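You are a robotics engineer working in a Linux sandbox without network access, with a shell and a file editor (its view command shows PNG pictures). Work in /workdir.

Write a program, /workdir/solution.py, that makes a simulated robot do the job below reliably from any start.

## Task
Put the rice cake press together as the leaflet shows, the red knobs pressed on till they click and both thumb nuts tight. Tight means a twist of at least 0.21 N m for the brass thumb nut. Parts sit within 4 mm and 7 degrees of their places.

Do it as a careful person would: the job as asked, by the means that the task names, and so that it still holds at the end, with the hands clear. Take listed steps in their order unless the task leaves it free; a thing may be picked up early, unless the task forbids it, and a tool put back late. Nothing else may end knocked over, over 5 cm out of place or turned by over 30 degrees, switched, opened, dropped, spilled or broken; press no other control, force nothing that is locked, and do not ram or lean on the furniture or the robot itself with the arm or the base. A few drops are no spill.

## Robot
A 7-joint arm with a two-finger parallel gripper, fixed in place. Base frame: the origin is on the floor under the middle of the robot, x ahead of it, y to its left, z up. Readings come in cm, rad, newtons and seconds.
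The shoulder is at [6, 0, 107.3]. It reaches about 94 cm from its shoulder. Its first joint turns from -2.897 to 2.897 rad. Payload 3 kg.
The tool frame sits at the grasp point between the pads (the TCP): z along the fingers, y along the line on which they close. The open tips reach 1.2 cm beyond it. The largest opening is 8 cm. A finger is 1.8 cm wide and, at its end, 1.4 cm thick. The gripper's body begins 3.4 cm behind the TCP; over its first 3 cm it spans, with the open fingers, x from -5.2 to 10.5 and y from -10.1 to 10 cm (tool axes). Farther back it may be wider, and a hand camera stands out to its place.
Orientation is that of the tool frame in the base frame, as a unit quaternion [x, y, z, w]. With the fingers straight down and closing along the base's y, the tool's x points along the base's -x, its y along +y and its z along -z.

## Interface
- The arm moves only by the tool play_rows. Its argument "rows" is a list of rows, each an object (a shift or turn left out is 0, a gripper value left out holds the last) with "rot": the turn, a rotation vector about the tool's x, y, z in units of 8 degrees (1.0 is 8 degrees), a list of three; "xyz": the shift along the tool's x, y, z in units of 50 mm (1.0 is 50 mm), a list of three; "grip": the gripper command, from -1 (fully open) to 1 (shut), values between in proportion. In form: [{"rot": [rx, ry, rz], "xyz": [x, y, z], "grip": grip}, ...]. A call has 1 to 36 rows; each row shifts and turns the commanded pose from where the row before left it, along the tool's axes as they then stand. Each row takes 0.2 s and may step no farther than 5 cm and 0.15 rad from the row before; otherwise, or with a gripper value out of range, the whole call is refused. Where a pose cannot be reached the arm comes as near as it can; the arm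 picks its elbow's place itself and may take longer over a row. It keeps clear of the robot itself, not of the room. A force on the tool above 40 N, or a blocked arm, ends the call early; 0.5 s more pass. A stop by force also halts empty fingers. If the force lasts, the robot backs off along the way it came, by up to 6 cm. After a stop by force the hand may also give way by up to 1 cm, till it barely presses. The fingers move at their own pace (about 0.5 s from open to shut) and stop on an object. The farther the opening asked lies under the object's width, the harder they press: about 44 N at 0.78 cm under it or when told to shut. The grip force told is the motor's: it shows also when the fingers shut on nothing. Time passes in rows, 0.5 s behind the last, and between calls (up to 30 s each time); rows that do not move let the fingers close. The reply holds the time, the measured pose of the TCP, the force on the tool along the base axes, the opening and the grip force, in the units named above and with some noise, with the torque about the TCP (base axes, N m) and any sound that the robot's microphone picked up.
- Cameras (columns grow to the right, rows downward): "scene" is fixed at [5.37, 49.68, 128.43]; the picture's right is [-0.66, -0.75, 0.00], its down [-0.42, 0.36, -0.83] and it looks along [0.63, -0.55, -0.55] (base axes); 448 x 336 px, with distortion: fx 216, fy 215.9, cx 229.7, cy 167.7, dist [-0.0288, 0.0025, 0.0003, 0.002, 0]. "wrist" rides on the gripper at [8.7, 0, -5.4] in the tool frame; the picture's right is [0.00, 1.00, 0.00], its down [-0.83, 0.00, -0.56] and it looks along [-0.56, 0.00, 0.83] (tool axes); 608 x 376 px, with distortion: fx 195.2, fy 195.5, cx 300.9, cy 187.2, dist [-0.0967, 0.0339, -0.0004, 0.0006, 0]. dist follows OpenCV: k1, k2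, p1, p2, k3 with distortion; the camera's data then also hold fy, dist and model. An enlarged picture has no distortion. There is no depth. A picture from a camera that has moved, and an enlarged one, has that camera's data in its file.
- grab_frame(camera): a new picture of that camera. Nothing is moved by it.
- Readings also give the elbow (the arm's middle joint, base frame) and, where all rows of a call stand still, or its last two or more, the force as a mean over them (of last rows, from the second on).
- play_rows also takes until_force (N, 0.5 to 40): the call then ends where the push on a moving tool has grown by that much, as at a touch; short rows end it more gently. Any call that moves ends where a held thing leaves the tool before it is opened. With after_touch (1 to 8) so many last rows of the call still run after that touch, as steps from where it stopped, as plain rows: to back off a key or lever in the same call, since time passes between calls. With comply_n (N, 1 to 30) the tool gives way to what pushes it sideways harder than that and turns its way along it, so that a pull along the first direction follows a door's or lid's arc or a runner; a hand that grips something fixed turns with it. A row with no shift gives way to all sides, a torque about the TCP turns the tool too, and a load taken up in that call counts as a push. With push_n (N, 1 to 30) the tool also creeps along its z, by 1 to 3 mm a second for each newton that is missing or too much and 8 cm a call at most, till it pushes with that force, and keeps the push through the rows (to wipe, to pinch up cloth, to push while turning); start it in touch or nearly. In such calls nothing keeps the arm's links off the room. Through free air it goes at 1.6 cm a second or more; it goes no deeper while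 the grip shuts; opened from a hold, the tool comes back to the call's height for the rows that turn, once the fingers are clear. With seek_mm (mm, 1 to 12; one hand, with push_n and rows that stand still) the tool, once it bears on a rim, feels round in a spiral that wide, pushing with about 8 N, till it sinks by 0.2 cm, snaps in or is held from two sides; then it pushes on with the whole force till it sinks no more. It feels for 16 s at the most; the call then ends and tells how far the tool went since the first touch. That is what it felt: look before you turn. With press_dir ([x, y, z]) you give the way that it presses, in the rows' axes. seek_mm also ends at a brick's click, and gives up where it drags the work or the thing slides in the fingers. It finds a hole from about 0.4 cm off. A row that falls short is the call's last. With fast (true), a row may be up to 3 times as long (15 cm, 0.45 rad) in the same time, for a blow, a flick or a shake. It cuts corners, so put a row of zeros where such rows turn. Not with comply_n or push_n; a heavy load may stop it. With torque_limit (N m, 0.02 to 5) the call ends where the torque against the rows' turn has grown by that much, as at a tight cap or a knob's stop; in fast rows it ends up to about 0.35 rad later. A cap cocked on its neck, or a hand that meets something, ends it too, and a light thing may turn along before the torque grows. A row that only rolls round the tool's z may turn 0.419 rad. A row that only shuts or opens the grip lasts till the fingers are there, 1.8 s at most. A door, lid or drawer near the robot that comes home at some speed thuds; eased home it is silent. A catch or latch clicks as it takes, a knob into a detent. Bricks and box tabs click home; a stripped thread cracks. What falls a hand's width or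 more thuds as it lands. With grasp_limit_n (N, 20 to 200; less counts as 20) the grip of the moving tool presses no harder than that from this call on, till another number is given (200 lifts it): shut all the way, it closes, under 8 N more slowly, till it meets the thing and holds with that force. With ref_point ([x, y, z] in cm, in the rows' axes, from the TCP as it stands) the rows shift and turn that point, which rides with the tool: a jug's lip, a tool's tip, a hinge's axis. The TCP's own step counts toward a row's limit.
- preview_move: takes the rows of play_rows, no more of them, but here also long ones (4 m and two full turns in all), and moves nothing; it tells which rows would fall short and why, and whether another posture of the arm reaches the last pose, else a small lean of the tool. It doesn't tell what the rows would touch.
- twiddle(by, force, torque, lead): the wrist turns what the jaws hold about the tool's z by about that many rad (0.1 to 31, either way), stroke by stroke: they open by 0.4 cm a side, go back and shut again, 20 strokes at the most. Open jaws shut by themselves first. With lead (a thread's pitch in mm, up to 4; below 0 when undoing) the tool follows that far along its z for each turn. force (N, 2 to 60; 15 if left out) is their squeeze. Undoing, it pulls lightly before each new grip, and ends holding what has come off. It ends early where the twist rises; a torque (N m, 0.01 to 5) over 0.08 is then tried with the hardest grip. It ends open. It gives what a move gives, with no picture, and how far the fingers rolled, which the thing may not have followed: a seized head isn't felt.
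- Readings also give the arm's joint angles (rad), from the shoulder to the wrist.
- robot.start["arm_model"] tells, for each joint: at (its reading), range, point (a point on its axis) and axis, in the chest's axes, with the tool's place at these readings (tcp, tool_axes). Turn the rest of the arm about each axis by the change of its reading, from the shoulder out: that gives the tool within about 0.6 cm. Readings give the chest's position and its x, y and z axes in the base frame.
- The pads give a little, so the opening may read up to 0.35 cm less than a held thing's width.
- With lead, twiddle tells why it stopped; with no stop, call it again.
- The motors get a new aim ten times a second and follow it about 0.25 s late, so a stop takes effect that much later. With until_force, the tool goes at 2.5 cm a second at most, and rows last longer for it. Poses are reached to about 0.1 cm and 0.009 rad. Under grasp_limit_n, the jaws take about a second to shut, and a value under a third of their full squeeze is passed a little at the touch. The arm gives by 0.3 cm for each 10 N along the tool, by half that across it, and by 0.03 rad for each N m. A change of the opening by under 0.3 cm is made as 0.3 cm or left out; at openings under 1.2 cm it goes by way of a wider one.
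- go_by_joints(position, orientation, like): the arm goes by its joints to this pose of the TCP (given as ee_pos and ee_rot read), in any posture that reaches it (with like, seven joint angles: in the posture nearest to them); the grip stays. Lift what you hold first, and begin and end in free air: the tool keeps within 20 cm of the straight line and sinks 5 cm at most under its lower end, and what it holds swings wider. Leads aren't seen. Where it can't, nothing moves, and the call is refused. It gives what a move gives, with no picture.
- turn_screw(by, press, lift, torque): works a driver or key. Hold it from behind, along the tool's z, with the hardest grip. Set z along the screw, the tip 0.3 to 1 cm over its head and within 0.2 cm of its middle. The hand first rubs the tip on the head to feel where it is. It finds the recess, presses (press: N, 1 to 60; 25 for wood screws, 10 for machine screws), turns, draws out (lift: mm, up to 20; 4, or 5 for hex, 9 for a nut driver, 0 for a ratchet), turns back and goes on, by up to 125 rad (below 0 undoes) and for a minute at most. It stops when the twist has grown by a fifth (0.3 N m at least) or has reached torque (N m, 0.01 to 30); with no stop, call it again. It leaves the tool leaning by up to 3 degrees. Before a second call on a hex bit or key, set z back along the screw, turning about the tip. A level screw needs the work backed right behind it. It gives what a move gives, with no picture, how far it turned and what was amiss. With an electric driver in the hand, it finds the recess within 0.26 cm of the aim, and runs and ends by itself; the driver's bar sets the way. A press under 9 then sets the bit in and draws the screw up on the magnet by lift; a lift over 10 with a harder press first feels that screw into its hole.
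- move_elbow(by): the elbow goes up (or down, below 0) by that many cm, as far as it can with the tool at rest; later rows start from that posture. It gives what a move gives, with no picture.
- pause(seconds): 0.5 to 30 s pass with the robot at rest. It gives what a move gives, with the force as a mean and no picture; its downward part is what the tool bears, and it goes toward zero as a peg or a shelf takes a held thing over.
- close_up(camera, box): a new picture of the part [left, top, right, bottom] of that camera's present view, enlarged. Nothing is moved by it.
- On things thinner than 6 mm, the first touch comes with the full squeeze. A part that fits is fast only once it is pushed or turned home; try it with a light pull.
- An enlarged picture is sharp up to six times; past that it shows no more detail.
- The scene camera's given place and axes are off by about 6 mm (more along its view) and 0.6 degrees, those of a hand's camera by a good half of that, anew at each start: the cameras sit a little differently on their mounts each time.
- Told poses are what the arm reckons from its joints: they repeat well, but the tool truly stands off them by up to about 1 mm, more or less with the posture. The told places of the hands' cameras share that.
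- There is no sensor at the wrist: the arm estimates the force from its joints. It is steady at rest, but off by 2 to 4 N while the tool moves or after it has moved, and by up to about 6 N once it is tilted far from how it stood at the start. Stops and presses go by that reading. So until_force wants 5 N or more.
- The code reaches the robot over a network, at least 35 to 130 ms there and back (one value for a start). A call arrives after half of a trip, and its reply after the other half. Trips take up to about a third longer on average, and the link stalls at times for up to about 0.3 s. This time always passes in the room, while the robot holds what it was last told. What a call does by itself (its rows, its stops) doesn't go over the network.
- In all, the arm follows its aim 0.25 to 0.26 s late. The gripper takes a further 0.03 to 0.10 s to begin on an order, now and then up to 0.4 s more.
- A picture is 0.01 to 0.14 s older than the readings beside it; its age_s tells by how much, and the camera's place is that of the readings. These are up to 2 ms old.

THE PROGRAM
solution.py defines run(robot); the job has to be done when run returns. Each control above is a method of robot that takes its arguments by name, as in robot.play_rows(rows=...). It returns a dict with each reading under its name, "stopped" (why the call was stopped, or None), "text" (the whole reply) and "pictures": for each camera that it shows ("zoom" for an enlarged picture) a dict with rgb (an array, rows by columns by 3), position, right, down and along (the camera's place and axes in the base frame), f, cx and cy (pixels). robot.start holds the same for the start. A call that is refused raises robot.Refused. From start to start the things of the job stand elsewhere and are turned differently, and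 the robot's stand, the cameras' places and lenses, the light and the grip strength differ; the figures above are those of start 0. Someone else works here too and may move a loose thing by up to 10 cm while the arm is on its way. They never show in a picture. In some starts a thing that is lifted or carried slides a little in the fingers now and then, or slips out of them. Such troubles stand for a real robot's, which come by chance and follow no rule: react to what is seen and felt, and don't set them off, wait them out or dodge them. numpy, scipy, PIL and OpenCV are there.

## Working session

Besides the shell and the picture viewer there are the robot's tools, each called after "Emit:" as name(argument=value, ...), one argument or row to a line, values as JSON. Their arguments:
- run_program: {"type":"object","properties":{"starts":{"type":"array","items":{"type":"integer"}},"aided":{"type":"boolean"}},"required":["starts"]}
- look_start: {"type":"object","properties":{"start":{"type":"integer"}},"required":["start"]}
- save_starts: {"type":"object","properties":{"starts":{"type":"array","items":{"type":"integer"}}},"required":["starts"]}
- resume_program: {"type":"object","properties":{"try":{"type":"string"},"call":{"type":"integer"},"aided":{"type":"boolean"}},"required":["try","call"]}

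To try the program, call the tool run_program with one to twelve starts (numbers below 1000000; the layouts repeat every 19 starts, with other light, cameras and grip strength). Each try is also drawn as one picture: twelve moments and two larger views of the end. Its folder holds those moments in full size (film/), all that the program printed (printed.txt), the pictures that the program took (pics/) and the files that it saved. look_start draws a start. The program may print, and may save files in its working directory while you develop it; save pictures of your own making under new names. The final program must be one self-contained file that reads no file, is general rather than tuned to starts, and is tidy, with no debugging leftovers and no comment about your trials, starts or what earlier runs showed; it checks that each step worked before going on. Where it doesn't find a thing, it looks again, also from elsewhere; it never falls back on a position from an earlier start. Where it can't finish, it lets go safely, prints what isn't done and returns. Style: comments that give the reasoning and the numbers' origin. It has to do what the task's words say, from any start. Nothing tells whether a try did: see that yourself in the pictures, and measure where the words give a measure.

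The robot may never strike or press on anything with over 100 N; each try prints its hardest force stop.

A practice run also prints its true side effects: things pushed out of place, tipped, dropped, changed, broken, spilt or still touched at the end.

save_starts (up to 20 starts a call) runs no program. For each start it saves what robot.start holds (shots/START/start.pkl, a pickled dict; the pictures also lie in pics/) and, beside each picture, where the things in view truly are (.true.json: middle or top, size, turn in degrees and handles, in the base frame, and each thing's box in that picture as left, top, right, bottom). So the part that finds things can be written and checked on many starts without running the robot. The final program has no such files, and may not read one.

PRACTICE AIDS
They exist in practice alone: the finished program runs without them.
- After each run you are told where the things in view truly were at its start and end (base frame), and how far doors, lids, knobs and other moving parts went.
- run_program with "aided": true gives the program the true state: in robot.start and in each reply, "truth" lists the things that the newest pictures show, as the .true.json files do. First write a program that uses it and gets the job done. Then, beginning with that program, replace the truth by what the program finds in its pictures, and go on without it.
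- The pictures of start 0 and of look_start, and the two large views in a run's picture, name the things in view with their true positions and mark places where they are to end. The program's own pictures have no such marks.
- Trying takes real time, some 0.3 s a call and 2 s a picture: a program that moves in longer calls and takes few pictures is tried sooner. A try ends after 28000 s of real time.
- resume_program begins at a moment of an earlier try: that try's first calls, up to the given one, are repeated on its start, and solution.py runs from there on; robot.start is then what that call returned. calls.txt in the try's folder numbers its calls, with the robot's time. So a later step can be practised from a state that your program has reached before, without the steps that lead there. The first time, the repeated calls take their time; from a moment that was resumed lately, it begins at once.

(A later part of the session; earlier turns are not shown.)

View /workdir/runs/061_start49/film.png

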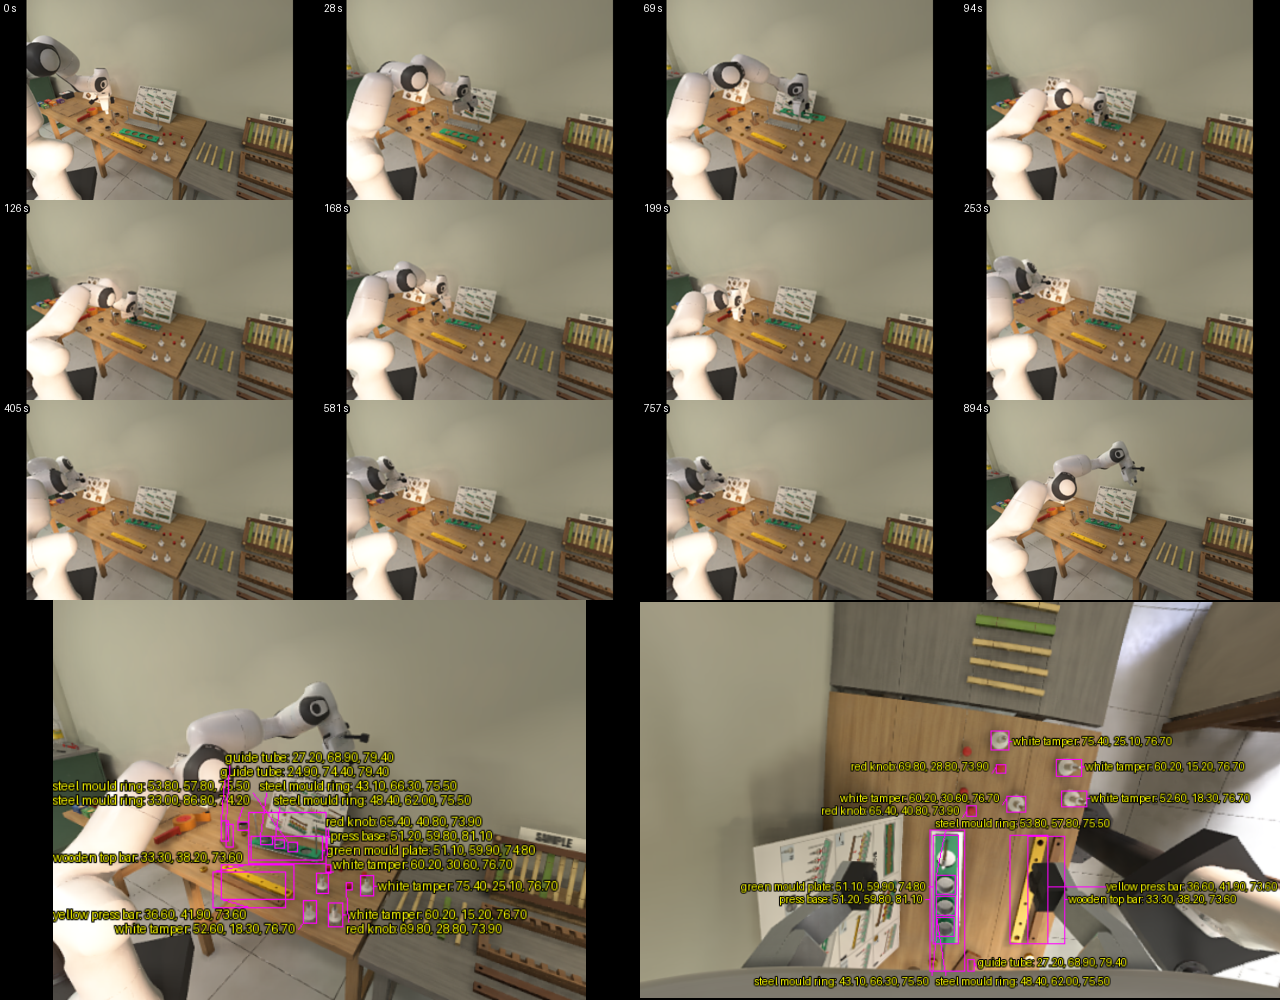

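```bash
cd /workdir; wc -l src/*; cat src/10_head.py src/50_room.py
```

```text
   171 src/10_head.py
   195 src/20_view.py
   211 src/40_fit.py
   148 src/45_find.py
   185 src/47_fallen.py
   203 src/50_room.py
   233 src/55_grasps.py
   247 src/60_arm.py
   323 src/70_scout.py
   626 src/80_job.py
  2542 total
"""Puts the rice cake press together as its leaflet shows.

Lengths are in cm, angles in degrees unless said otherwise, places in the base frame. The parts'
sizes were measured in enlarged pictures; where the parts lie is always found by looking.
"""
import copy
import functools
import itertools

import cv2
import numpy as np
from scipy import ndimage
from scipy.optimize import least_squares
from scipy.spatial import cKDTree
from scipy.spatial.transform import Rotation

X, Y, UP = np.eye(3)
TABLE = 73.0                                # height of the work table's top
SHOULDER = np.array([6.0, 0.0, 107.3])

# A part's own frame has its origin in the middle of its underside, z up and x along a bar.
POST_X = (-15.2, 15.2)
POSTS = np.outer(POST_X, X)
CUP_X = (-10.2, -3.4, 3.4, 10.2)
# flat parts: length, width, thickness, holes as (place along the bar, radius)
SLABS = {
    "base": (35.0, 8.5, 1.3, []),
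    "plate": (33.6, 6.0, 1.0, [(x, 0.465) for x in POST_X] + [(x, 2.447) for x in CUP_X]),
    "press bar": (33.6, 3.2, 1.2, [(x, 0.88) for x in POST_X] + [(x, 0.49) for x in CUP_X]),
    "top bar": (33.6, 2.4, 1.2, [(x, 0.475) for x in POST_X]),
    "holder": (10.0, 4.0, 1.2, []),
}
# round parts: their steps from the foot up, as (radius, height of the step's top)
TURNED = {
    "ring": [(2.39, 2.4)],
    "tamper": [(2.12, 1.6), (0.9, 5.0), (0.4, 7.4)],
    "tube": [(0.8, 10.5)],
    "knob": [(1.09, 1.9)],
    "nut": [(0.8, 0.6), (1.43, 1.6)],
    "post": [(0.4, 16.2)],                  # measured from the base's underside
    "peg": [(0.4, 4.0)],                    # a tube stands on each of the holder's two, 6 cm apart
}
# the same in section: (radius, height) of the corners, anticlockwise round the material
SECTIONS = {
    "ring": [(2.19, 0.0), (2.39, 0.0), (2.39, 2.4), (2.19, 2.4)],
    "tamper": [(0.0, 0.0), (1.92, 0.0), (2.12, 0.2), (2.12, 1.6), (0.9, 1.6), (0.9, 5.0), (0.4, 5.0), (0.4, 7.15),
               (0.2, 7.4), (0.0, 7.4)],
    "tube": [(0.46, 0.0), (0.8, 0.0), (0.8, 10.5), (0.46, 10.5)],
    "knob": [(0.4, 0.0), (1.09, 0.0), (1.09, 1.55), (0.99, 1.8), (0.74, 1.9), (0.0, 1.9), (0.0, 1.2), (0.4, 1.2)],
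    "nut": [(0.4, 0.0), (0.8, 0.0), (0.8, 0.6), (1.43, 0.6), (1.43, 1.6), (0.4, 1.6)],
}
REVERSIBLE = ("ring", "tube", *SLABS)       # these are the same either way up
# where each part is taken: the height of the fingertips over its foot
TIPS = {"plate": 0.25, "press bar": 0.25, "top bar": 0.25, "knob": 0.3, "nut": 0.45,
        "ring": 1.2,                        # the tips stay over the plate, which is 1 cm thick
        "tamper": 3.35,                     # by the shaft, with the pin's tip clear of the palm
        "tube": 8.0}                        # near its top, since the post will stand out of it
# The leaflet's steps: the part, its places along the base, and the heights of its foot over the
# table at which it meets what it goes onto and at which it is home. At 14 cm a post's thread ends
# in the shoulder of its shank.
STEPS = {
    "plate": ((0.0,), (16.2, 14.0), 1.3),
    "ring": (CUP_X, (2.3,), 1.3),
    "tamper": (CUP_X, (3.7,), 1.3),
    "tube": (POST_X, (16.2, 14.0), 2.3),
    "press bar": ((0.0,), (16.2, 12.8, 8.7), 6.3),
    "knob": (CUP_X, (8.7,), 7.5),
    "top bar": ((0.0,), (16.2, 14.0), 12.8),
    "nut": (POST_X, (16.2,), 14.0),
}


def heading(yaw):
    return np.array([np.cos(np.radians(yaw)), np.sin(np.radians(yaw)), 0.0])


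def bearing(vector):
    return float(np.degrees(np.arctan2(vector[1], vector[0])))


def azimuth(p):
    return bearing(p - SHOULDER)


def about_z(yaw):
    return Rotation.from_rotvec(np.multiply.outer(np.radians(yaw), UP))


def wrap(angle, low=-180.0, period=360.0):
    return (angle - low) % period + low


def at_height(p, z):
    return np.array([p[0], p[1], z], float)


def flat_distance(a, b):
    return float(np.hypot(a[0] - b[0], a[1] - b[1]))


def height_of(kind):
    return SLABS[kind][2] if kind in SLABS else TURNED[kind][-1][1]


def width_of(kind, tips=None):
    """How wide a part is for fingers that reach down to `tips` over its foot."""
    if kind in SLABS:
        return SLABS[kind][1]
    return 2 * max(radius for radius, top in TURNED[kind] if top > (TIPS[kind] if tips is None else tips))


def hand_down(yaw, tilt=0.0):
    """Fingers down. The camera looks toward `yaw`; `tilt` swings the fingertips that way."""
    return about_z(yaw) * Rotation.from_rotvec(np.multiply.outer(np.radians(180.0 - tilt), [0.0, 1.0, 0.0]))


class Pose:
    """A place and a turn."""

    def __init__(self, place=(0.0, 0.0, 0.0), turn=Rotation.identity()):
        self.place = np.array(place, float)
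        self.turn = turn

    def __mul__(self, other):
        return Pose(self.apply(other.place), self.turn * other.turn)

    def apply(self, points):
        return np.asarray(points) @ self.turn.as_matrix().T + self.place

    def inv(self):
        return Pose(-self.turn.inv().apply(self.place), self.turn.inv())

    def shifted(self, by):
        return Pose(self.place + by, self.turn)

    def nudged(self, twist):
        """Shifted and turned in its own axes by six numbers (cm and rad)."""
        return self * Pose(twist[:3], Rotation.from_rotvec(twist[3:]))

    def axis(self, index):
        return self.turn.as_matrix()[:, index]

    @property
    def yaw(self):
        """Read off the y axis, which stays level when the hand tilts."""
        return wrap(bearing(self.axis(1)) - 90.0)

    @property
    def tilt(self):
        return float(np.degrees(np.arcsin(self.axis(2) @ heading(self.yaw))))


def standing(place, yaw=0.0):
    return Pose(place, about_z(yaw))


def leaning(angle):
    return Pose(turn=Rotation.from_rotvec(angle * Y, degrees=True))


def middle_of(kind, pose):
    return pose.apply(height_of(kind) / 2 * UP)


def turned_over(kind, pose):
    return pose * leaning(180.0).shifted(height_of(kind) * UP)


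def spun(pose, y):
    """The pose, turned about its own z until its y lies as nearly as it can along `y`."""
    return pose * standing(np.zeros(3), bearing(pose.turn.inv().apply(y)) - 90.0)


# ---------------------------------------------------------------- room for the hand

# Boxes round the hand in the tool frame, as two corners; the fingers are added by their opening.
HAND = [((-2.35, -10.1, -5.5), (2.35, 10.1, -3.4)),     # the body, which widens toward the wrist
        ((-2.8, -10.2, -7.5), (2.8, 10.2, -5.5)),
        ((-3.2, -10.4, -12.6), (3.2, 10.4, -7.5)),
        ((-5.2, -1.8, -8.5), (0.0, 1.8, -3.4)),         # a plug's housing
        ((0.0, -2.1, -10.0), (8.5, 2.1, -3.9)),         # the camera's stalk
        ((8.5, -2.1, -10.0), (10.7, 2.1, -5.2)),        # and the camera
        ((-2.5, -9.0, -19.0), (2.5, 9.0, -12.0))]       # the handle on the last link
LAST_LINK = (4.5, -10.2)                    # its radius, and where along the tool it begins
WRIST = (20.7, 8.8)                         # the wrist lies so far behind the TCP and beside the tool's axis
UPPER_ARM, FOREARM = 32.7, 39.3             # from the arm's model; the forearm's axis lies 12 degrees steeper
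ARM_SPAN = (22.5, 71.5)                     # how near and how far from the shoulder the wrist can be
# The last joint allows -119 to 209 degrees between the hand's yaw and its azimuth; near those
# ends the elbow swings out.
TWIST = (-100.0, 190.0)
LEAFLET_LEAN, LEAFLET_TOP = 20.0, 100.0
CORNERS = np.array(list(itertools.product((0, 1), repeat=3)))


def twist(pose):
    return wrap(pose.yaw - azimuth(pose.place), -135.0)


def wrist_of(places, fingers):
    """Where the wrist is for these TCP places and directions of the fingers."""
    behind = places - WRIST[0] * fingers
    inward = SHOULDER - behind
    inward = inward - (inward * fingers).sum(-1, keepdims=True) * fingers
    return behind + WRIST[1] * inward / np.linalg.norm(inward, axis=-1, keepdims=True)


def span(pose):
    return float(np.linalg.norm(wrist_of(pose.place, pose.axis(2)) - SHOULDER))


def wrist_angles(pose):
    """How far the hand bends down from the forearm, and how far the forearm rolls for a hand that leans
    sideways. The roll is most where the two are in line, and it adds to the twist of the last joint."""
    fingers = pose.axis(2)
    reach = wrist_of(pose.place, fingers) - SHOULDER
    length, out = np.linalg.norm(reach), heading(bearing(reach))
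    dip = np.arccos(np.clip((length ** 2 + FOREARM ** 2 - UPPER_ARM ** 2) / (2 * length * FOREARM), -1, 1))
    slope = np.arcsin(reach[2] / length) - dip - np.radians(12.0)
    bend, side = fingers @ (np.sin(slope) * out - np.cos(slope) * UP), fingers @ np.cross(UP, out)
    # The elbow takes up the first 5 degrees by swinging out.
    return np.degrees([np.arcsin(bend), np.arctan2(side - np.clip(side, -0.09, 0.09), max(bend, 1e-3))])


def at_ease(pose):
    """Whether the arm holds this pose with its elbow up and no joint near its end."""
    if not ARM_SPAN[0] < span(pose) < ARM_SPAN[1]:
        return False
    bend, roll = wrist_angles(pose)         # the wrist bends up by 33 degrees at most
    return bend > -25 and abs(roll) < 35 and all(TWIST[0] < twist(pose) + share * roll < TWIST[1] for share in (0, 1))


def at_a_stretch(pose):
    """Whether the arm holds this pose at all. When it is nearly straight, it can roll about itself
    so that the hand lies in its plane; the last joint's turn is then reckoned from that plane."""
    inward = pose.inv().apply(SHOULDER)
    return at_ease(pose) or (60.0 < span(pose) < ARM_SPAN[1] + 0.3 and -110 < wrap(bearing(inward), -135.0) < 212
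                             and -125 < twist(pose) < 215)


def within_reach(pose, spare=0.0):
    """The pose, drawn toward the robot as far as the arm needs."""
    for _ in range(60):
        if span(pose) <= ARM_SPAN[1] - spare:
            break
        pose = pose.shifted(-0.5 * heading(azimuth(pose.place)))
    return pose


def finger_boxes(opening):
    """A finger is 1.4 cm thick at its end and about 2.6 cm at its root."""
    return [((-x, side * opening / 2, z0), (x, side * (opening / 2 + thick), z1))
            for side in (-1, 1) for x, thick, z0, z1 in ((0.95, 1.4, -1.0, 1.2), (1.1, 2.6, -3.4, -1.0))]


def shell(kind):
    """Points on the outside of a part, close enough that no finger fits between them."""
    if kind in TURNED:
        lows = [0.0] + [top for _, top in TURNED[kind]]
        return np.array([radius * heading(angle) + z * UP for (radius, top), low in zip(TURNED[kind], lows)
                         for z in np.linspace(top, low, int(top - low) + 2)
                         for angle in np.linspace(0, 360, max(6, int(9 * radius)), endpoint=False)])
    length, width, top, _ = SLABS[kind]
    points = [[x, y, top] for x in np.linspace(-length / 2, length / 2, int(length) + 1)
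              for y in np.linspace(-width / 2, width / 2, int(width / 1.5) + 1)]
    points += (CORNERS[::2] * [length, width, 0] - [length / 2, width / 2, 0]).tolist()
    uprights = {"base": ("post", POST_X), "holder": ("peg", (-3.0, 3.0))}.get(kind, (None, ()))
    return np.vstack([points] + [shell(uprights[0]) + [x, 0, 0] for x in uprights[1]])


SHELLS = {kind: shell(kind) for kind in [*SLABS, *TURNED]}


def corners_of(boxes):
    return np.array(boxes, float)[:, CORNERS, np.arange(3)].reshape(-1, 3)


class Thing:
    """A part, where it was last seen."""

    def __init__(self, kind, pose, score=1.0):
        self.kind, self.pose, self.score = kind, pose, score
        self.fitted = kind == "base"        # whether it is part of the press
        self.fallen = False                 # whether it lies other than upright on the table

    def points(self):
        return self.pose.apply(SHELLS[self.kind])


class Room:
    """What stands on the table. All of it rises from the table, so a hand that is clear of it at
    some pose is also clear on the way straight down to that pose."""

    def __init__(self):
        self.things = []
        self.leaflet = None                 # the pose of its foot, and its width
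        self.clutter = np.zeros((0, 3))
        self.litter = np.zeros((0, 3))      # places where nothing should be set down
        self.table = None
        self.shunned = []                   # poses of the tool at which a grasp has failed

    def loose(self, kind):
        return [thing for thing in self.things if thing.kind == kind and not thing.fitted]

    def avoid(self, thing):
        """Notes that nothing should be set down where this thing is."""
        self.litter = np.vstack([self.litter, thing.points()])

    def without(self, things):
        room = copy.copy(self)
        room.things = [thing for thing in self.things if thing not in things]
        return room

    def points(self):
        return np.vstack([thing.points() for thing in self.things] + [self.clutter, self.leaflet_edges()])

    def leaflet_edges(self):
        if self.leaflet is None:
            return np.zeros((0, 3))
        (foot, width), rise = self.leaflet, LEAFLET_TOP - TABLE
        side, top = width / 2 * X, rise * (UP + np.tan(np.radians(LEAFLET_LEAN)) * Y)
        corners = [-side, top - side, top + side, side]
        return foot.apply(np.vstack([np.linspace(a, b, 36) for a, b in zip(corners, corners[1:])]))

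    def leaflet_gap(self, points):
        """The distance of points from the leaflet, taken as a wedge with its prop behind it."""
        if self.leaflet is None:
            return np.full(points.shape[:-1], np.inf)
        (foot, width), lean = self.leaflet, np.radians(LEAFLET_LEAN)
        x, y, z = np.moveaxis(foot.inv().apply(points), -1, 0)
        in_front = z * np.sin(lean) - y * np.cos(lean)
        return np.max([in_front, np.abs(x) - width / 2, z + TABLE - LEAFLET_TOP, y - 20.0], axis=0)

    def gaps(self, poses, boxes, arm=True):
        """For each pose of the tool, the least distance (up to 5 cm) of its boxes from the room.

        With `arm`, the arm's last links count too, and so does the table.
        """
        places = np.array([pose.place for pose in poses])
        turns = np.array([pose.turn.as_matrix() for pose in poses])
        boxes = np.sort(np.array(boxes, float), axis=1)
        corners = corners_of(boxes) @ turns.transpose(0, 2, 1) + places[:, None]
        gap = np.minimum(self.leaflet_gap(corners).min(1), 5.0)
        points = self.points()
        if arm:
            gap = np.minimum(gap, corners[..., 2].min(1) - TABLE)
            # The wrist and the forearm, as balls of 6.5 cm on the way to the shoulder; both bulge to the left.
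            wrist = wrist_of(places, turns[..., 2])
            back = (SHOULDER - wrist) / np.linalg.norm(SHOULDER - wrist, axis=1, keepdims=True)
            left = np.cross(turns[..., 2], wrist - places) / WRIST[1]
            for ball in (places - WRIST[0] * turns[..., 2], wrist, wrist + 7 * back, wrist + 14 * back,
                         wrist + 7 * left, wrist + 7 * left + 8 * back):
                if len(points):
                    gap = np.minimum(gap, cKDTree(points).query(ball)[0] - 6.5)
                gap = np.minimum(gap, self.leaflet_gap(ball) - 6.5)
        low, high = corners.min((0, 1)) - 5.0, corners.max((0, 1)) + 5.0
        points = points[((points > low) & (points < high)).all(1)]
        if not len(points):
            return gap
        local = ((points - places[:, None]) @ turns).astype(np.float32).transpose(2, 0, 1).copy()
        for first, last in boxes.astype(np.float32):
            out = [np.maximum(np.maximum(first[i] - local[i], local[i] - last[i]), 0) for i in range(3)]
            gap = np.minimum(gap, np.sqrt((out[0] ** 2 + out[1] ** 2 + out[2] ** 2).min(1)))
        if arm:
            beside = np.maximum(np.hypot(local[0], local[1]) - LAST_LINK[0], 0)
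            gap = np.minimum(gap, np.hypot(beside, np.maximum(local[2] - LAST_LINK[1], 0)).min(1))
        return gap

    def hides(self, place, eye):
        """Whether the leaflet or the press stands in the line of sight from `eye` to `place`."""
        sight = np.linspace(place, eye, 80)
        press = [thing.points() for thing in self.things if thing.fitted]
        if self.leaflet_gap(sight).min() < 0:
            return True
        return bool(press) and cKDTree(np.vstack(press)).query(sight)[0].min() < 0.9
```

```bash
cd /workdir; cat src/55_grasps.py
```

```text
# ---------------------------------------------------------------- choosing how to hold a part

TILTS = (0, -8, -15, -22, -30, 8, 15)       # of the hand, in the order of liking
FAR_TILTS = (21, 28, 34, -38, -45, -52)     # for parts in a corner or at the end of the arm's reach


def tilts_for(kind):
    """The tilts at which a part can be fitted. A nut is turned about the fingers' axis."""
    return (0,) if kind in SLABS or kind == "nut" else TILTS


def tips_under(tilt):
    """How far the fingertips reach below the TCP: they end 1.2 cm beyond it and 0.9 cm to each side."""
    return 1.2 * np.cos(np.radians(tilt)) + 0.9 * abs(np.sin(np.radians(tilt)))


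def hold_for(kind, tilt, short=0.0, higher=0.0):
    """The pose of a part in the tool frame when it is taken at this tilt, the TCP `short` of its axis."""
    return Pose([-short * np.sign(tilt), 0.0, TIPS[kind] + higher + tips_under(tilt)], hand_down(0.0, tilt)).inv()


def gape(kind):
    """How far the fingers open for a part. Bars lie close together; a tamper's disc is wider anyway."""
    return width_of(kind) + (0.8 if kind in SLABS else 1.2)


def lowest(kind, seat, again=False):
    """Where a part is let go. A tube is then a little over its seat, since the post would meet the palm;
    taken `again`, it is held nearer its top."""
    return seat.shifted((2.0 if again else 2.6) * UP) if kind == "tube" else seat


def marks_for(room, kind, tools):
    """How much room the hand has to take or leave a part at each of these poses; below 0 it is too tight.

    A pose is the last choice after one failure there, and none after two; the hand is alike from both sides.
    """
    # Beside a bar the fingers open no more than there is room for.
    boxes = finger_boxes(width_of(kind) + 0.1 if kind in SLABS else gape(kind))
    hand, fingers = room.gaps(tools, HAND), room.gaps(tools, boxes, arm=False)
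    failures = [sum(np.linalg.norm(tool.place - old.place) < 2.0 and abs(tool.axis(1) @ old.axis(1)) > 0.92 and
                    tool.axis(2) @ old.axis(2) > 0.92 for old in room.shunned) for tool in tools]
    return np.min([hand - 0.45, 3 * (fingers - 0.15), np.take([1.5, 0.01, -1.0], failures, mode="clip")], axis=0)


def best_pose(room, kind, pose, hold, twisted=45.0, allowed=at_ease):
    """The tool's pose with the most room for a part so held at `pose`, and its mark.

    A round part may face any way, a bar two.
    """
    yaws = pose.yaw + np.arange(0.0, 360.0, 180.0 if kind in SLABS else 6.0)
    tools = [tool for tool in (standing(pose.place, yaw) * hold.inv() for yaw in yaws) if allowed(tool)]
    if not tools:
        return None, -9.0
    marks = marks_for(room, kind, tools)
    # Among equals: an arm that is not quite stretched, and a twist near the one it has.
    liking = [0.2 * min(ARM_SPAN[1] - span(tool), 2.0) - abs(twist(tool) - twisted) / 1500 for tool in tools]
    best = int(np.argmax(np.where(marks > 0, marks + liking, marks - 1)))
    return tools[best], float(marks[best])


def grasp_for_seat(room, thing, seat, twisted=45.0):
    """A grasp with which the part can also go to its seat, or None."""
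    if thing.fallen:                        # a bar is held alike however it lies; a round part has to stand first
        return fallen_grasp(room, thing) if thing.kind in SLABS else None
    kind, room = thing.kind, room.without([thing])
    options = []
    for tilt in tilts_for(kind):
        hold = hold_for(kind, tilt)
        grasp, mark = best_pose(room, kind, thing.pose, hold, twisted)
        if mark > 0 and kind not in SLABS:
            mark = min(mark, best_pose(room, kind, lowest(kind, seat), hold)[1])
        if mark > 0:
            options.append((mark - abs(tilt) / 30, grasp))
        if mark > 0.6:
            break
    return max(options, key=lambda option: option[0])[1] if options else None


def over_table(tool):
    """How much lower the tool could be before the hand or the fingertips come too near the table."""
    hand, fingers = (tool.apply(corners_of(boxes))[:, 2].min() - TABLE for boxes in (HAND, finger_boxes(4.0)))
    return min(hand - 0.45, fingers - 0.12)


def laid(kind, lean):
    """The pose of a part that touches the plane z = 0 at this lean."""
    part = leaning(lean)
    return part.shifted(-part.apply(SHELLS[kind])[:, 2].min() * UP)


def lying_lean(kind):
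    """The lean of a part that lies on its side. A tamper rests on its disc's edge and its pin."""
    return 107 if kind == "tamper" else 90


def set_down(kind, hold):
    """How to put a part so held on the table: the pose of the spot in the tool frame, and the part's lean.

    Let go at up to 38 degrees, a part rocks onto its foot, and a tube at up to 8. If the hand cannot
    tilt far enough for that, the part is laid on its side, to be gripped anew. By its centre of mass,
    a nut would fall onto its head from 113 degrees on, a knob from 126.
    """
    fingers = hold.inv().axis(2)
    tilt = np.degrees(np.arctan2(fingers[0], -fingers[2]))
    upright, lying = range(0, 4 if kind == "tube" else 31, 3), range(lying_lean(kind), 109 if kind == "nut" else 120, 3)
    for lean in (0,) if kind in SLABS else (*upright, *lying):
        tool = laid(kind, np.copysign(lean, tilt)) * hold.inv()
        if abs(abs(tilt) - lean) < 68 and over_table(tool.shifted(TABLE * UP)) > 0:
            return tool.inv(), lean
    return hold, np.inf


@functools.lru_cache(None)
def holds_across(kind):
    """All ways to hold a part with the fingers closing across its axis, each with the lean it would be left at."""
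    middle = {"tamper": 3.9, "tube": 8.8, "nut": 1.0}.get(kind, height_of(kind) / 2) * UP
    # Where that middle lies between the pads. A flat nut can be turned far only if it is held in their corner.
    places = [(0.0, 0.0, z) for z in (0.0, 0.3, 0.6, 0.85)] + [(x, 0.0, 1.0) for x in (-0.5, 0.5)] * (kind == "nut")
    holds = []
    for tilt, place in itertools.product((0,) if kind in SLABS else range(-180, 180, 5), places):
        hold = Pose(middle - hand_down(0.0, tilt).apply(place), hand_down(0.0, tilt)).inv()
        if hold.apply(SHELLS[kind])[:, 2].min() > -3.0 and (abs(tilt) <= 90 or kind not in REVERSIBLE):
            # A deep grip is worth a few degrees of lean.
            holds.append((hold, set_down(kind, hold)[1] + 5 * np.sum(np.abs(place))))
    return sorted((option for option in holds if option[1] < np.inf), key=lambda option: option[1])


def fallen_grasp(room, thing, most=np.inf):
    """A grasp on a fallen part from which it can be turned as far upright as may be, or None.

    With it the part can be left at a lean of `most` or less.
    """
    kind, room = thing.kind, room.without([thing])
    poses = [thing.pose, turned_over(kind, thing.pose)][:1 + (kind in REVERSIBLE)]
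    if kind not in SLABS:
        poses = [spun(pose, np.cross(UP, pose.axis(2))) for pose in poses]
    poses = [pose * standing(np.zeros(3), yaw) for pose in poses for yaw in range(0, 360, 180 if kind in SLABS else 15)]
    poses = [pose for pose in poses if abs(pose.axis(1)[2]) < 0.4]          # the wide hand cannot lean far sideways
    best, grasp = -np.inf, None
    for hold, lean in holds_across(kind):
        if 0.6 - lean / 20 < best or lean > most:
            break
        tools = [tool for tool in (pose * hold.inv() for pose in poses)
                 if tool.axis(2)[2] < -0.6 and over_table(tool) > 0 and at_ease(tool)]
        for tool, mark in zip(tools, marks_for(room, kind, tools) if tools else []):
            worth = min(mark, 0.6) - lean / 20 - abs(tool.axis(1)[2]) - abs(tool.tilt) / 300
            if mark > 0 and worth > best:
                best, grasp = worth, tool
    return grasp


def any_grasp(room, thing, twisted=45.0, bold=True):
    """A grasp that will do for moving the part on the table, or None.

    A full grip from an easy posture comes first. Failing that, and if `bold`, the arm stretches, and
    the pads take the part off their middle or higher up: a tamper by its pin, others by their upper half.
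    """
    if thing.fallen:
        return fallen_grasp(room, thing)
    kind, room = thing.kind, room.without([thing])
    high = {"tamper": 1.9, "ring": 0.3, "knob": 0.4, "nut": 0.3}.get(kind, 0.0)
    awkward = [(0.0, 0.0), (0.5, 0.0), (-0.5, 0.0), (0.0, high), (0.6, high), (-0.5, high), (1.1, 0.0)]
    for allowed, offsets in [(at_ease, awkward[:1]), (at_a_stretch, awkward)][:1 + bold]:
        options = []
        for tilt, (short, higher) in itertools.product((0,) if kind in SLABS else TILTS + FAR_TILTS, offsets):
            grasp, mark = best_pose(room, kind, thing.pose, hold_for(kind, tilt, short, higher), twisted, allowed)
            if mark > 0:
                ease = min(mark, 0.8) + 0.5 * min(ARM_SPAN[1] - span(grasp), 1.5)
                if ease > 1.5:
                    return grasp
                options.append((ease - abs(tilt) / 90 - abs(short) / 3 - 0.1 * (higher > 0), grasp))
        if options:
            return max(options, key=lambda option: option[0])[1]
    return None


def drags_for(room, thing):
    """Ways to draw a part into the open with shut fingertips on its top, best first, as (tool's pose, shift)."""
    room, points, middle = room.without([thing]), thing.points(), middle_of(thing.kind, thing.pose)
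    near = points[np.linalg.norm((points - middle)[:, :2], axis=1) < 2.6]
    top = near[near[:, 2] > near[:, 2].max() - 0.15].mean(0)
    others = cKDTree(room.points())

    def openness(way):
        gaps = [min(others.query(points + far * way)[0].min(), room.leaflet_gap(points + far * way).min(),
                    depth_in(room.table, middle + far * way) - 3.0, 8.0) for far in (1.0, 2.0, 4.0, 6.0, 12.0, 18.0)]
        outward = (flat_distance(middle, SHOULDER) > 70) * way @ heading(azimuth(middle))
        return 3 * min(gaps[:4]) + np.mean(gaps) - 3 * outward

    ways = sorted(map(heading, range(0, 360, 15)), key=openness, reverse=True)
    for way, length in itertools.product(ways, (6.0, 2.0)):
        # A part that rolls falls behind the fingertips, so they begin on its far side.
        tools = [Pose(top - 0.3 * way + tips_under(tilt) * UP, hand_down(yaw, tilt))
                 for tilt in TILTS + FAR_TILTS for yaw in range(0, 360, 15)]
        tools = [tool for tool in tools if at_a_stretch(tool) and at_a_stretch(tool.shifted(length * way))]
        if tools:
            gaps = np.min([room.gaps([tool.shifted(far * way) for tool in tools], HAND + finger_boxes(0.0))
                           for far in np.arange(0.0, length + 1, 2.0)], axis=0)
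            liking = np.minimum(gaps, 1.0) - [abs(tool.tilt) / 100 for tool in tools]
            best = int(np.argmax(np.where(gaps > 0.25, liking, -9)))
            if gaps[best] > 0.25:
                yield tools[best], length * way


def topple_for(room, thing):
    """How shut fingertips can tip over a bar that stands on its edge, as (tool's pose, shift); or None.

    It is to fall toward the side with more room, at worst onto another loose bar.
    """
    if thing.kind not in SLABS or abs(thing.pose.axis(1)[2]) < 0.85:
        return None
    room, points, middle = room.without([thing]), thing.points(), middle_of(thing.kind, thing.pose)
    _, width, thickness, _ = SLABS[thing.kind]
    yaw, top = bearing(thing.pose.axis(0)), middle[2] + width / 2
    bars = [bar for kind in STEPS if kind in SLABS for bar in room.loose(kind)]
    options = []
    for way in (heading(yaw + 90), heading(yaw - 90)):
        flat = standing(at_height(middle + (width + thickness) / 2 * way, TABLE), yaw).apply(SHELLS[thing.kind])
        free, bars_apart = (cKDTree(r.points()[:, :2]).query(flat[:, :2])[0].min() for r in (room, room.without(bars)))
        if min(bars_apart, room.leaflet_gap(flat).min(), min(depth_in(room.table, point) for point in flat)) < 0.6:
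            continue
        # The fingertips rise as the bar's rim does, or their friction would hold it down and it would slide.
        shift = 2.8 * way + 1.1 * UP
        for turn, tilt in itertools.product((90, -90), TILTS):
            start = at_height(middle + ((points - middle) @ way).min() * way - 1.6 * way, top - 1.1)
            hand = hand_down(yaw + turn, tilt)
            tool = Pose(start + (tips_under(tilt) * UP - 1.2 * at_height(hand.apply(UP), 0.0)), hand)
            if at_ease(tool) and room.gaps([tool, tool.shifted(shift)], HAND + finger_boxes(0.0)).min() > 0.25:
                options.append((min(free, 3.0) - abs(tilt) / 30, tool, shift))
    return max(options, key=lambda option: option[0])[1:] if options else None
```

```bash
cd /workdir; sed -n 1,320p src/80_job.py
```

```text
# ---------------------------------------------------------------- handling parts

class Hands:
    """Takes parts up and sets them down."""

    def __init__(self, arm, eye, scout):
        self.arm, self.eye, self.scout, self.room = arm, eye, scout, arm.room
        self.sight = None                   # where in the tool frame the camera last saw the load
        self.idle_drags = 0                 # drags in a row that moved nothing; after each, another way is tried

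    def take(self, thing, choose):
        """Looks at a loose part and picks it up by the grasp that `choose` gives for what is seen."""
        arm, kind = self.arm, thing.kind
        planned, before = choose(), thing.pose.place
        self.scout.locate(thing, planned)
        grasp = choose()
        if grasp is None:
            # Where there was only just room, a millimetre of the closer look decides it the other way.
            if flat_distance(thing.pose.place, before) > 0.3:
                raise Trouble(f"the hand has no room at the {kind}")
            grasp = planned.shifted(thing.pose.place - before)
        log("grasp", kind, round(twist(grasp)), round(grasp.tilt), round(span(grasp), 1))  #dbg
        self.room.shunned.append(grasp)     # until it has worked
        self.close_on(thing, grasp)
        self.room.shunned.pop()
        arm.rise(4.0 if kind == "tube" else 1.5)                # off its peg, or off the table

    def close_on(self, thing, grasp):
        """Comes down on a part and grips it."""
        arm, kind = self.arm, thing.kind
        # A part looks the same when turned about its axis, so its frame is made to match the hand's.
        if kind in REVERSIBLE and grasp.axis(2) @ thing.pose.axis(2) > 0.01:
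            thing.pose = turned_over(kind, thing.pose)
        thing.pose = spun(thing.pose, grasp.axis(1))
        tips = grasp.place[2] - tips_under(grasp.tilt)
        width, opening = width_of(kind, None if thing.fallen else tips - thing.pose.place[2]), gape(kind)
        if kind in SLABS:                   # each finger halves the gap to the next bar
            gap = self.room.without([thing]).gaps([grasp], finger_boxes(width), arm=False)[0]
            opening = width + np.clip(gap, 0.25, 0.8)
        # With the tips just over the part, a last look tells whether it is still there.
        up = UP - grasp.axis(1)[2] * grasp.axis(1)
        near = thing.points()[np.linalg.norm(thing.points() - grasp.place, axis=1) < 6.0]
        over = grasp.shifted((max(near[:, 2].max(), TABLE + height_of("base")) - tips + 0.5) / up[2] * up)
        arm.travel(over, rest=2, opening=opening)
        # A bar's ends are out of the picture; its height is left open, since it may lie on something thin.
        ways = (1,) if thing.fallen else (1, 2) if kind in SLABS else (1, 0)
        shifts = shifts_in(thing.pose.axis(1), thing.pose.axis(ways[-1]) * (len(ways) > 1), 0.5, 0.05)
        pose, support = fit([self.eye.between()], "fallen " + kind if thing.fallen else kind, thing.pose, ways, shifts)
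        log("last look", (thing.pose.inv() * pose).place, round(support, 2))  #dbg
        if support < 0.3 or flat_distance(pose.place, thing.pose.place) > 0.3:
            raise Trouble(f"the {kind} has moved")
        arm.settle(over, within=0.08)
        if arm.lower(grasp.place[2], 0.3, 8.0, up) > 0.25:
            raise Trouble(f"the fingers met something on the way to the {kind}")
        arm.settle(grasp, within=0.06)
        arm.grip(0.0)
        log("gripped", kind, arm.opening, arm.reply["finger_force"])  #dbg
        if not -0.4 < arm.opening - width < 0.3:
            raise Trouble(f"the fingers did not close on the {kind}")
        # The pads have centred the part and turned it parallel to themselves.
        hold = arm.pose.inv() * thing.pose
        arm.load, arm.width = thing, width
        arm.hold = Pose(hold.place * [1, 0, 1], Rotation.from_rotvec(hold.turn.as_rotvec() * Y))
        thing.fallen = thing.fallen and kind in ROUND
        if not thing.fallen:
            self.sight = self.see_load(arm.hold)

    def see_load(self, hold):
        """The pose in the tool frame at which the camera sees the part in the fingers."""
        view = self.eye.between()
        expected = view.tool * hold
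        pose, support = fit_upright(view, self.arm.load.kind, expected, -1.3, 0.6)
        change = expected.inv() * pose  #dbg
        log("hold", self.arm.load.kind, change.place, change.turn.as_rotvec(degrees=True)[1].round(1), round(support, 2), self.arm.opening, "SLID" * int(abs(change.place[2]) > 0.2))  #dbg
        return view.tool.inv() * pose if support > 0.3 else hold

    def check_hold(self):
        """Sees how the part has slid or pivoted in the fingers since the last look, and allows for it."""
        sight = self.see_load(self.sight)
        change = self.sight.inv() * sight
        self.arm.hold, self.sight = self.arm.hold * Pose(change.place * [1, 0, 1], change.turn), sight

    def free_spots(self, later):
        """Places for the part in the hand: the barest first, then the nearer and more open the sooner."""
        thing, bench = self.arm.load, self.scout.bench
        room, kind = self.room.without([thing]), thing.kind
        others, litter = cKDTree(np.vstack([room.points(), later.points()])[:, :2]), cKDTree(room.litter[:, :2])
        footprint = np.unique(SHELLS[kind] * [1, 1, 0], axis=0)
        spots, yaws = [], (0, 45, 90, 135) if kind in SLABS else (0,)
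        for x, y, yaw in itertools.product(range(-51, 52, 3), np.arange(-21, 28, 1.5), yaws):
            spot = bench * standing([x, y, 0.0], yaw)
            covered = spot.apply(footprint)
            free = min(others.query(covered[:, :2])[0].min(), room.leaflet_gap(covered).min() - 3.0)
            if free > (0.5 if kind in SLABS else 3.3) and 40 < flat_distance(spot.place, SHOULDER) < 78 and \
                    min(depth_in(room.table, point) for point in covered) > (1.5 if kind in SLABS else 4.5):
                littered = litter.query_ball_point(covered[:, :2], 2.0, return_length=True).sum()
                spots.append(((littered, flat_distance(spot.place, self.arm.pose.place) - 6 * min(free, 10.0)), spot))
        return [spot for _, spot in sorted(spots, key=lambda spot: spot[0])]

    def spot_for(self, hold, lean, later):
        """A free spot and the tool's pose there; if possible one where the part can be taken up again,
        even in the room `later`."""
        arm, kind = self.arm, self.arm.load.kind
        room, makeshift = self.room.without([arm.load]), None

        def allowed(tool):
            # The hand can tilt far over a lying part only if that points away from the robot.
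            astray = wrap(bearing((tool * arm.hold).axis(2)) - azimuth(tool.place))
            return at_ease(tool) and (lean < 60 or abs(astray) < 25)

        for spot in self.free_spots(later):
            tool, mark = best_pose(room, kind, spot, hold, twist(arm.pose), allowed)
            if mark > 0:
                makeshift = makeshift or (spot, tool)
                lying = standing(spot.place, bearing((tool * arm.hold).axis(2))) * laid(kind, lying_lean(kind))
                if all(best_pose(r, kind, spot, hold_for(kind, 0))[1] > (kind not in SLABS) for r in (room, later)) \
                        and (lean < 60 or fallen_grasp(room, Thing(kind, lying), 60.0) is not None):
                    return spot, tool
        if makeshift is None:
            raise Trouble("there is no free spot on the table")
        return makeshift

    def set_aside(self, later):
        """Stands the part in the hand on a free spot."""
        arm, thing, kind = self.arm, self.arm.load, self.arm.load.kind
        if not thing.fallen:
            self.check_hold()
        hold, lean = set_down(kind, arm.hold) if thing.fallen else (arm.hold, 0.0)
        spot, tool = self.spot_for(hold, lean, later)
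        if thing.fallen:                    # the hand is carried upright, and tilted only over the spot
            arm.travel(self.scout.clear_of_all(Pose(tool.place, hand_down(tool.yaw))))
        arm.travel(tool.shifted((2.6 if kind in SLABS else 1.0) * UP), rest=1)
        arm.lower(tool.place[2] - (0.6 if thing.fallen else 0.1))
        log("aside", kind, spot.place, round(spot.yaw), round(arm.pose.place[2] - tool.place[2], 2), "tilt", round(tool.tilt), round(arm.pose.tilt), "lean", lean, "q", np.array(arm.reply["joint angles"]))  #dbg
        if arm.pose.place[2] > tool.place[2] + 0.85:
            self.room.avoid(Thing(kind, spot))
            raise Trouble(f"the {kind} met something over its spot")
        self.let_go()
        thing.pose = standing(spot.place, tool.yaw)
        arm.rise(max(height_of(kind) - TIPS[kind] + 0.8, 2.0), 0.6)
        if thing.fallen and not self.scout.inspect(thing):
            raise Trouble(f"the {kind} has rolled away")
        if thing.fallen and lean < 60:      # it should have stood, so the spot may be uneven
            self.room.avoid(Thing(kind, spot))

    def drag(self, thing):
        """Draws a part that cannot be gripped toward the open, with shut fingertips on its top."""
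        arm, before = self.arm, middle_of(thing.kind, thing.pose)
        drags = list(itertools.islice(drags_for(self.room, thing), 0, 3 * self.idle_drags + 1, 3))
        if not drags:
            raise Trouble(f"the hand cannot get at the {thing.kind}")
        tool, shift = drags[-1]
        arm.travel(tool.shifted(1.0 * UP), rest=1, opening=0.0)
        if arm.lower(tool.place[2] - 0.8, 0.1, 6.0) > 0.15:         # the fingertips have met it
            arm.follow(line(arm.pose, arm.pose.shifted(shift), 0.3), push_n=5.0,
                       press_dir=arm.pose.turn.inv().apply(-UP).tolist())
            log("DRAG", thing.kind, shift, arm.pose.place - tool.place, round(tool.tilt))  #dbg
        arm.rise(3.0)
        thing.pose = thing.pose.shifted(shift * 0.7)
        if not self.scout.inspect(thing):
            raise Trouble(f"the {thing.kind} has rolled away")
        self.idle_drags = (self.idle_drags + 1) * (flat_distance(before, middle_of(thing.kind, thing.pose)) < 1.0)

    def topple(self, thing, tool, shift):
        """Tips over a bar that stands on its edge, with shut fingertips against its upper rim."""
        arm = self.arm
        arm.travel(tool.shifted(2.0 * UP), rest=1, opening=0.0)
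        arm.settle(tool.shifted(2.0 * UP), within=0.1)
        if arm.lower(tool.place[2], 0.3) < 0.25:
            arm.follow(line(arm.pose, tool.shifted(shift), 0.2), until_force=10.0)
        log("TOPPLE", thing.kind, shift, arm.pose.place - tool.place, round(tool.tilt))  #dbg
        arm.rise(3.0)
        thing.pose = thing.pose.shifted(at_height(shift, 0.0))
        if not self.scout.inspect(thing):
            raise Trouble(f"the {thing.kind} is not where it should have fallen")

    def let_go(self):
        thing, self.arm.load = self.arm.load, None
        thing.pose = self.arm.pose * self.arm.hold
        self.arm.grip(gape(thing.kind))


# ---------------------------------------------------------------- the job

# what a round part goes onto, and the height of that thing's foot over the table
TARGETS = {"ring": ("cup", 1.3), "tamper": ("ring", 1.3), "tube": ("post", 0.0), "knob": ("pin", 1.3),
           "nut": ("post", 0.0)}
SEATED = {"tamper": "stem", "nut": "wheel"}     # parts that look different on their seats
# how far over its seat a nut meets its thread, a knob its catch, and a tube's rounded mouth may seem to be
PLAY = {"nut": 0.75, "knob": 0.15, "tube": 0.1}
LEAD = 1.25                                 # mm, the pitch of the posts' M8 thread
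TIGHT = 0.28                                # N m: the 0.21 asked for and the 0.07 that a reading may be off


class Job:
    def __init__(self, robot):
        self.robot = robot
        self.room = Room()
        self.arm = Arm(robot, self.room)
        self.eye = Eye(robot, self.arm)
        self.scout = Scout(robot, self.arm, self.eye, self.room)
        self.hands = Hands(self.arm, self.eye, self.scout)
        self.todo = [(kind, x) for kind, (places, _, _) in STEPS.items() for x in places]
        self.begun = None                   # the part that is on its guide at the next seat, but not yet home
        # A picture that shows nothing of what is sought may also leave an array empty.
        self.mishaps = (Trouble, robot.Refused, ValueError, IndexError, cv2.error)

    def seat(self, kind, x):
        return self.scout.base.pose * Pose([x, 0.0, STEPS[kind][2]])

    def room_for(self, kind):
        """The room with the press built up to this kind of part, and without the loose parts."""
        room = self.room.without([thing for thing in self.room.things if thing.kind in STEPS])
        for other in list(STEPS)[:list(STEPS).index(kind) + 1]:
            room.things += [Thing(other, self.seat(other, x)) for x in STEPS[other][0]]
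        return room

    # ------------------------------------------------------------ getting hold of the next part

    def move_aside(self, thing):
        self.hands.take(thing, lambda: any_grasp(self.room, thing, twist(self.arm.pose)))
        self.hands.set_aside(self.room_for(thing.kind))

    def fetch_early(self):
        """Moves the parts that the growing press would shut in, such as between itself and the leaflet."""
        for thing in [thing for kind in ROUND for thing in self.room.loose(kind)]:
            if thing not in self.room.things or flat_distance(thing.pose.place, self.scout.base.pose.place) > 32:
                continue
            later = self.room_for(thing.kind)
            for bold in (False, True):
                if any_grasp(later, thing, bold=bold) is not None:
                    break
                if any_grasp(self.room, thing, bold=bold) is not None:
                    log("EARLY", thing.kind, thing.pose.place)  #dbg
                    self.move_aside(thing)
                    break

    def in_the_way(self, thing):
        """A loose part that has to go before the hand can get at this one, or None."""
        near = sorted((other for kind in ROUND for other in self.room.loose(kind) if other is not thing),
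                      key=lambda other: flat_distance(other.pose.place, thing.pose.place))[:6]
        for count in (1, 2, 3):
            for group in itertools.combinations(near, count):
                if any_grasp(self.room.without(group), thing) is not None:
                    for other in group:
                        if any_grasp(self.room, other) is not None:
                            return other
        return None

    def clear(self, things):
        """Gets one of these parts to a better spot, or else what is in its way; failing that, drags one."""
        for thing in things:
            push = topple_for(self.room, thing)
            if push is not None:
                return self.hands.topple(thing, *push)
        movable = (thing for thing in things
                   if (thing.kind in ROUND or thing.fallen) and any_grasp(self.room, thing) is not None)
        thing = next(itertools.chain(movable, filter(None, map(self.in_the_way, things))), None)
        log("CLEAR", things[0].kind, thing and thing.kind, thing and thing.pose.place)  #dbg
        if thing is None:
            self.hands.drag(things[self.hands.idle_drags % len(things)])
        else:
            self.move_aside(thing)

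    def tidy(self, due):
        """Stands up the fallen parts, but for a bar that is `due`. One that is hemmed in can wait for its turn,
        unless it is near the press."""
        press = cKDTree(np.vstack([thing.points() for thing in self.room.things if thing.fitted])[:, :2])
        for _ in range(8):
            fallen = [thing for kind in STEPS if kind in ROUND or kind != due for thing in self.room.loose(kind)
                      if thing.fallen and (press.query(thing.points()[:, :2])[0].min() < 10.0
                                           or any_grasp(self.room, thing) is not None)]
            if not fallen:
                return
            self.clear(fallen)

    def crowding(self, kind, seat):
        """The loose part that leaves the hand no room at a seat, or None."""
        def mark(gone):
            return max(best_pose(self.room.without(gone), kind, lowest(kind, seat, again=True), hold_for(kind, tilt))[1]
                       for tilt in tilts_for(kind))

        near = [thing for other in ROUND for thing in self.room.loose(other)
                if flat_distance(thing.pose.place, seat.place) < 18]
        if kind in SLABS or not near or not mark([]) <= 0 < mark(near):
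            return None
        return max(near, key=lambda thing: mark([thing]) - flat_distance(thing.pose.place, seat.place) / 100)

    def fetch(self, kind, x):
        """Picks up a part of this kind so that it can go to its seat, if need be by way of a better spot."""
        room, seat = self.room, self.seat(kind, x)
        for _ in range(6):
            crowding = self.crowding(kind, seat)
            things = [crowding] if crowding else room.loose(kind)
            things.sort(key=lambda thing: flat_distance(thing.pose.place, SHOULDER))
            if not things:
                raise Trouble(f"no {kind} is to be seen")
            for thing in things:
                if thing.kind == kind and grasp_for_seat(room, thing, seat) is not None:
                    return self.hands.take(thing, lambda: grasp_for_seat(room, thing, seat, twist(self.arm.pose)))
            self.clear(things)
        raise Trouble(f"the hand cannot get at any {kind}")

    # ------------------------------------------------------------ fitting it

    def aim(self, kind, x):
        """Measures the seat of the part in the hand and goes over it; returns the part's pose there."""
        arm, scout = self.arm, self.scout
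        seat = self.seat(kind, x)
        tool, _ = best_pose(self.room.without([arm.load]), kind, lowest(kind, seat), arm.hold, twist(arm.pose))
        if tool is None:
            raise Trouble(f"the seat of the {kind} is out of reach")
        if kind in SLABS:
            scout.measure_posts(tool.turn)
            seat = self.seat(kind, x)
            seat = standing(seat.place, wrap(seat.yaw, tool.yaw - 90, 180))
        else:
            feature, foot = TARGETS[kind]
```

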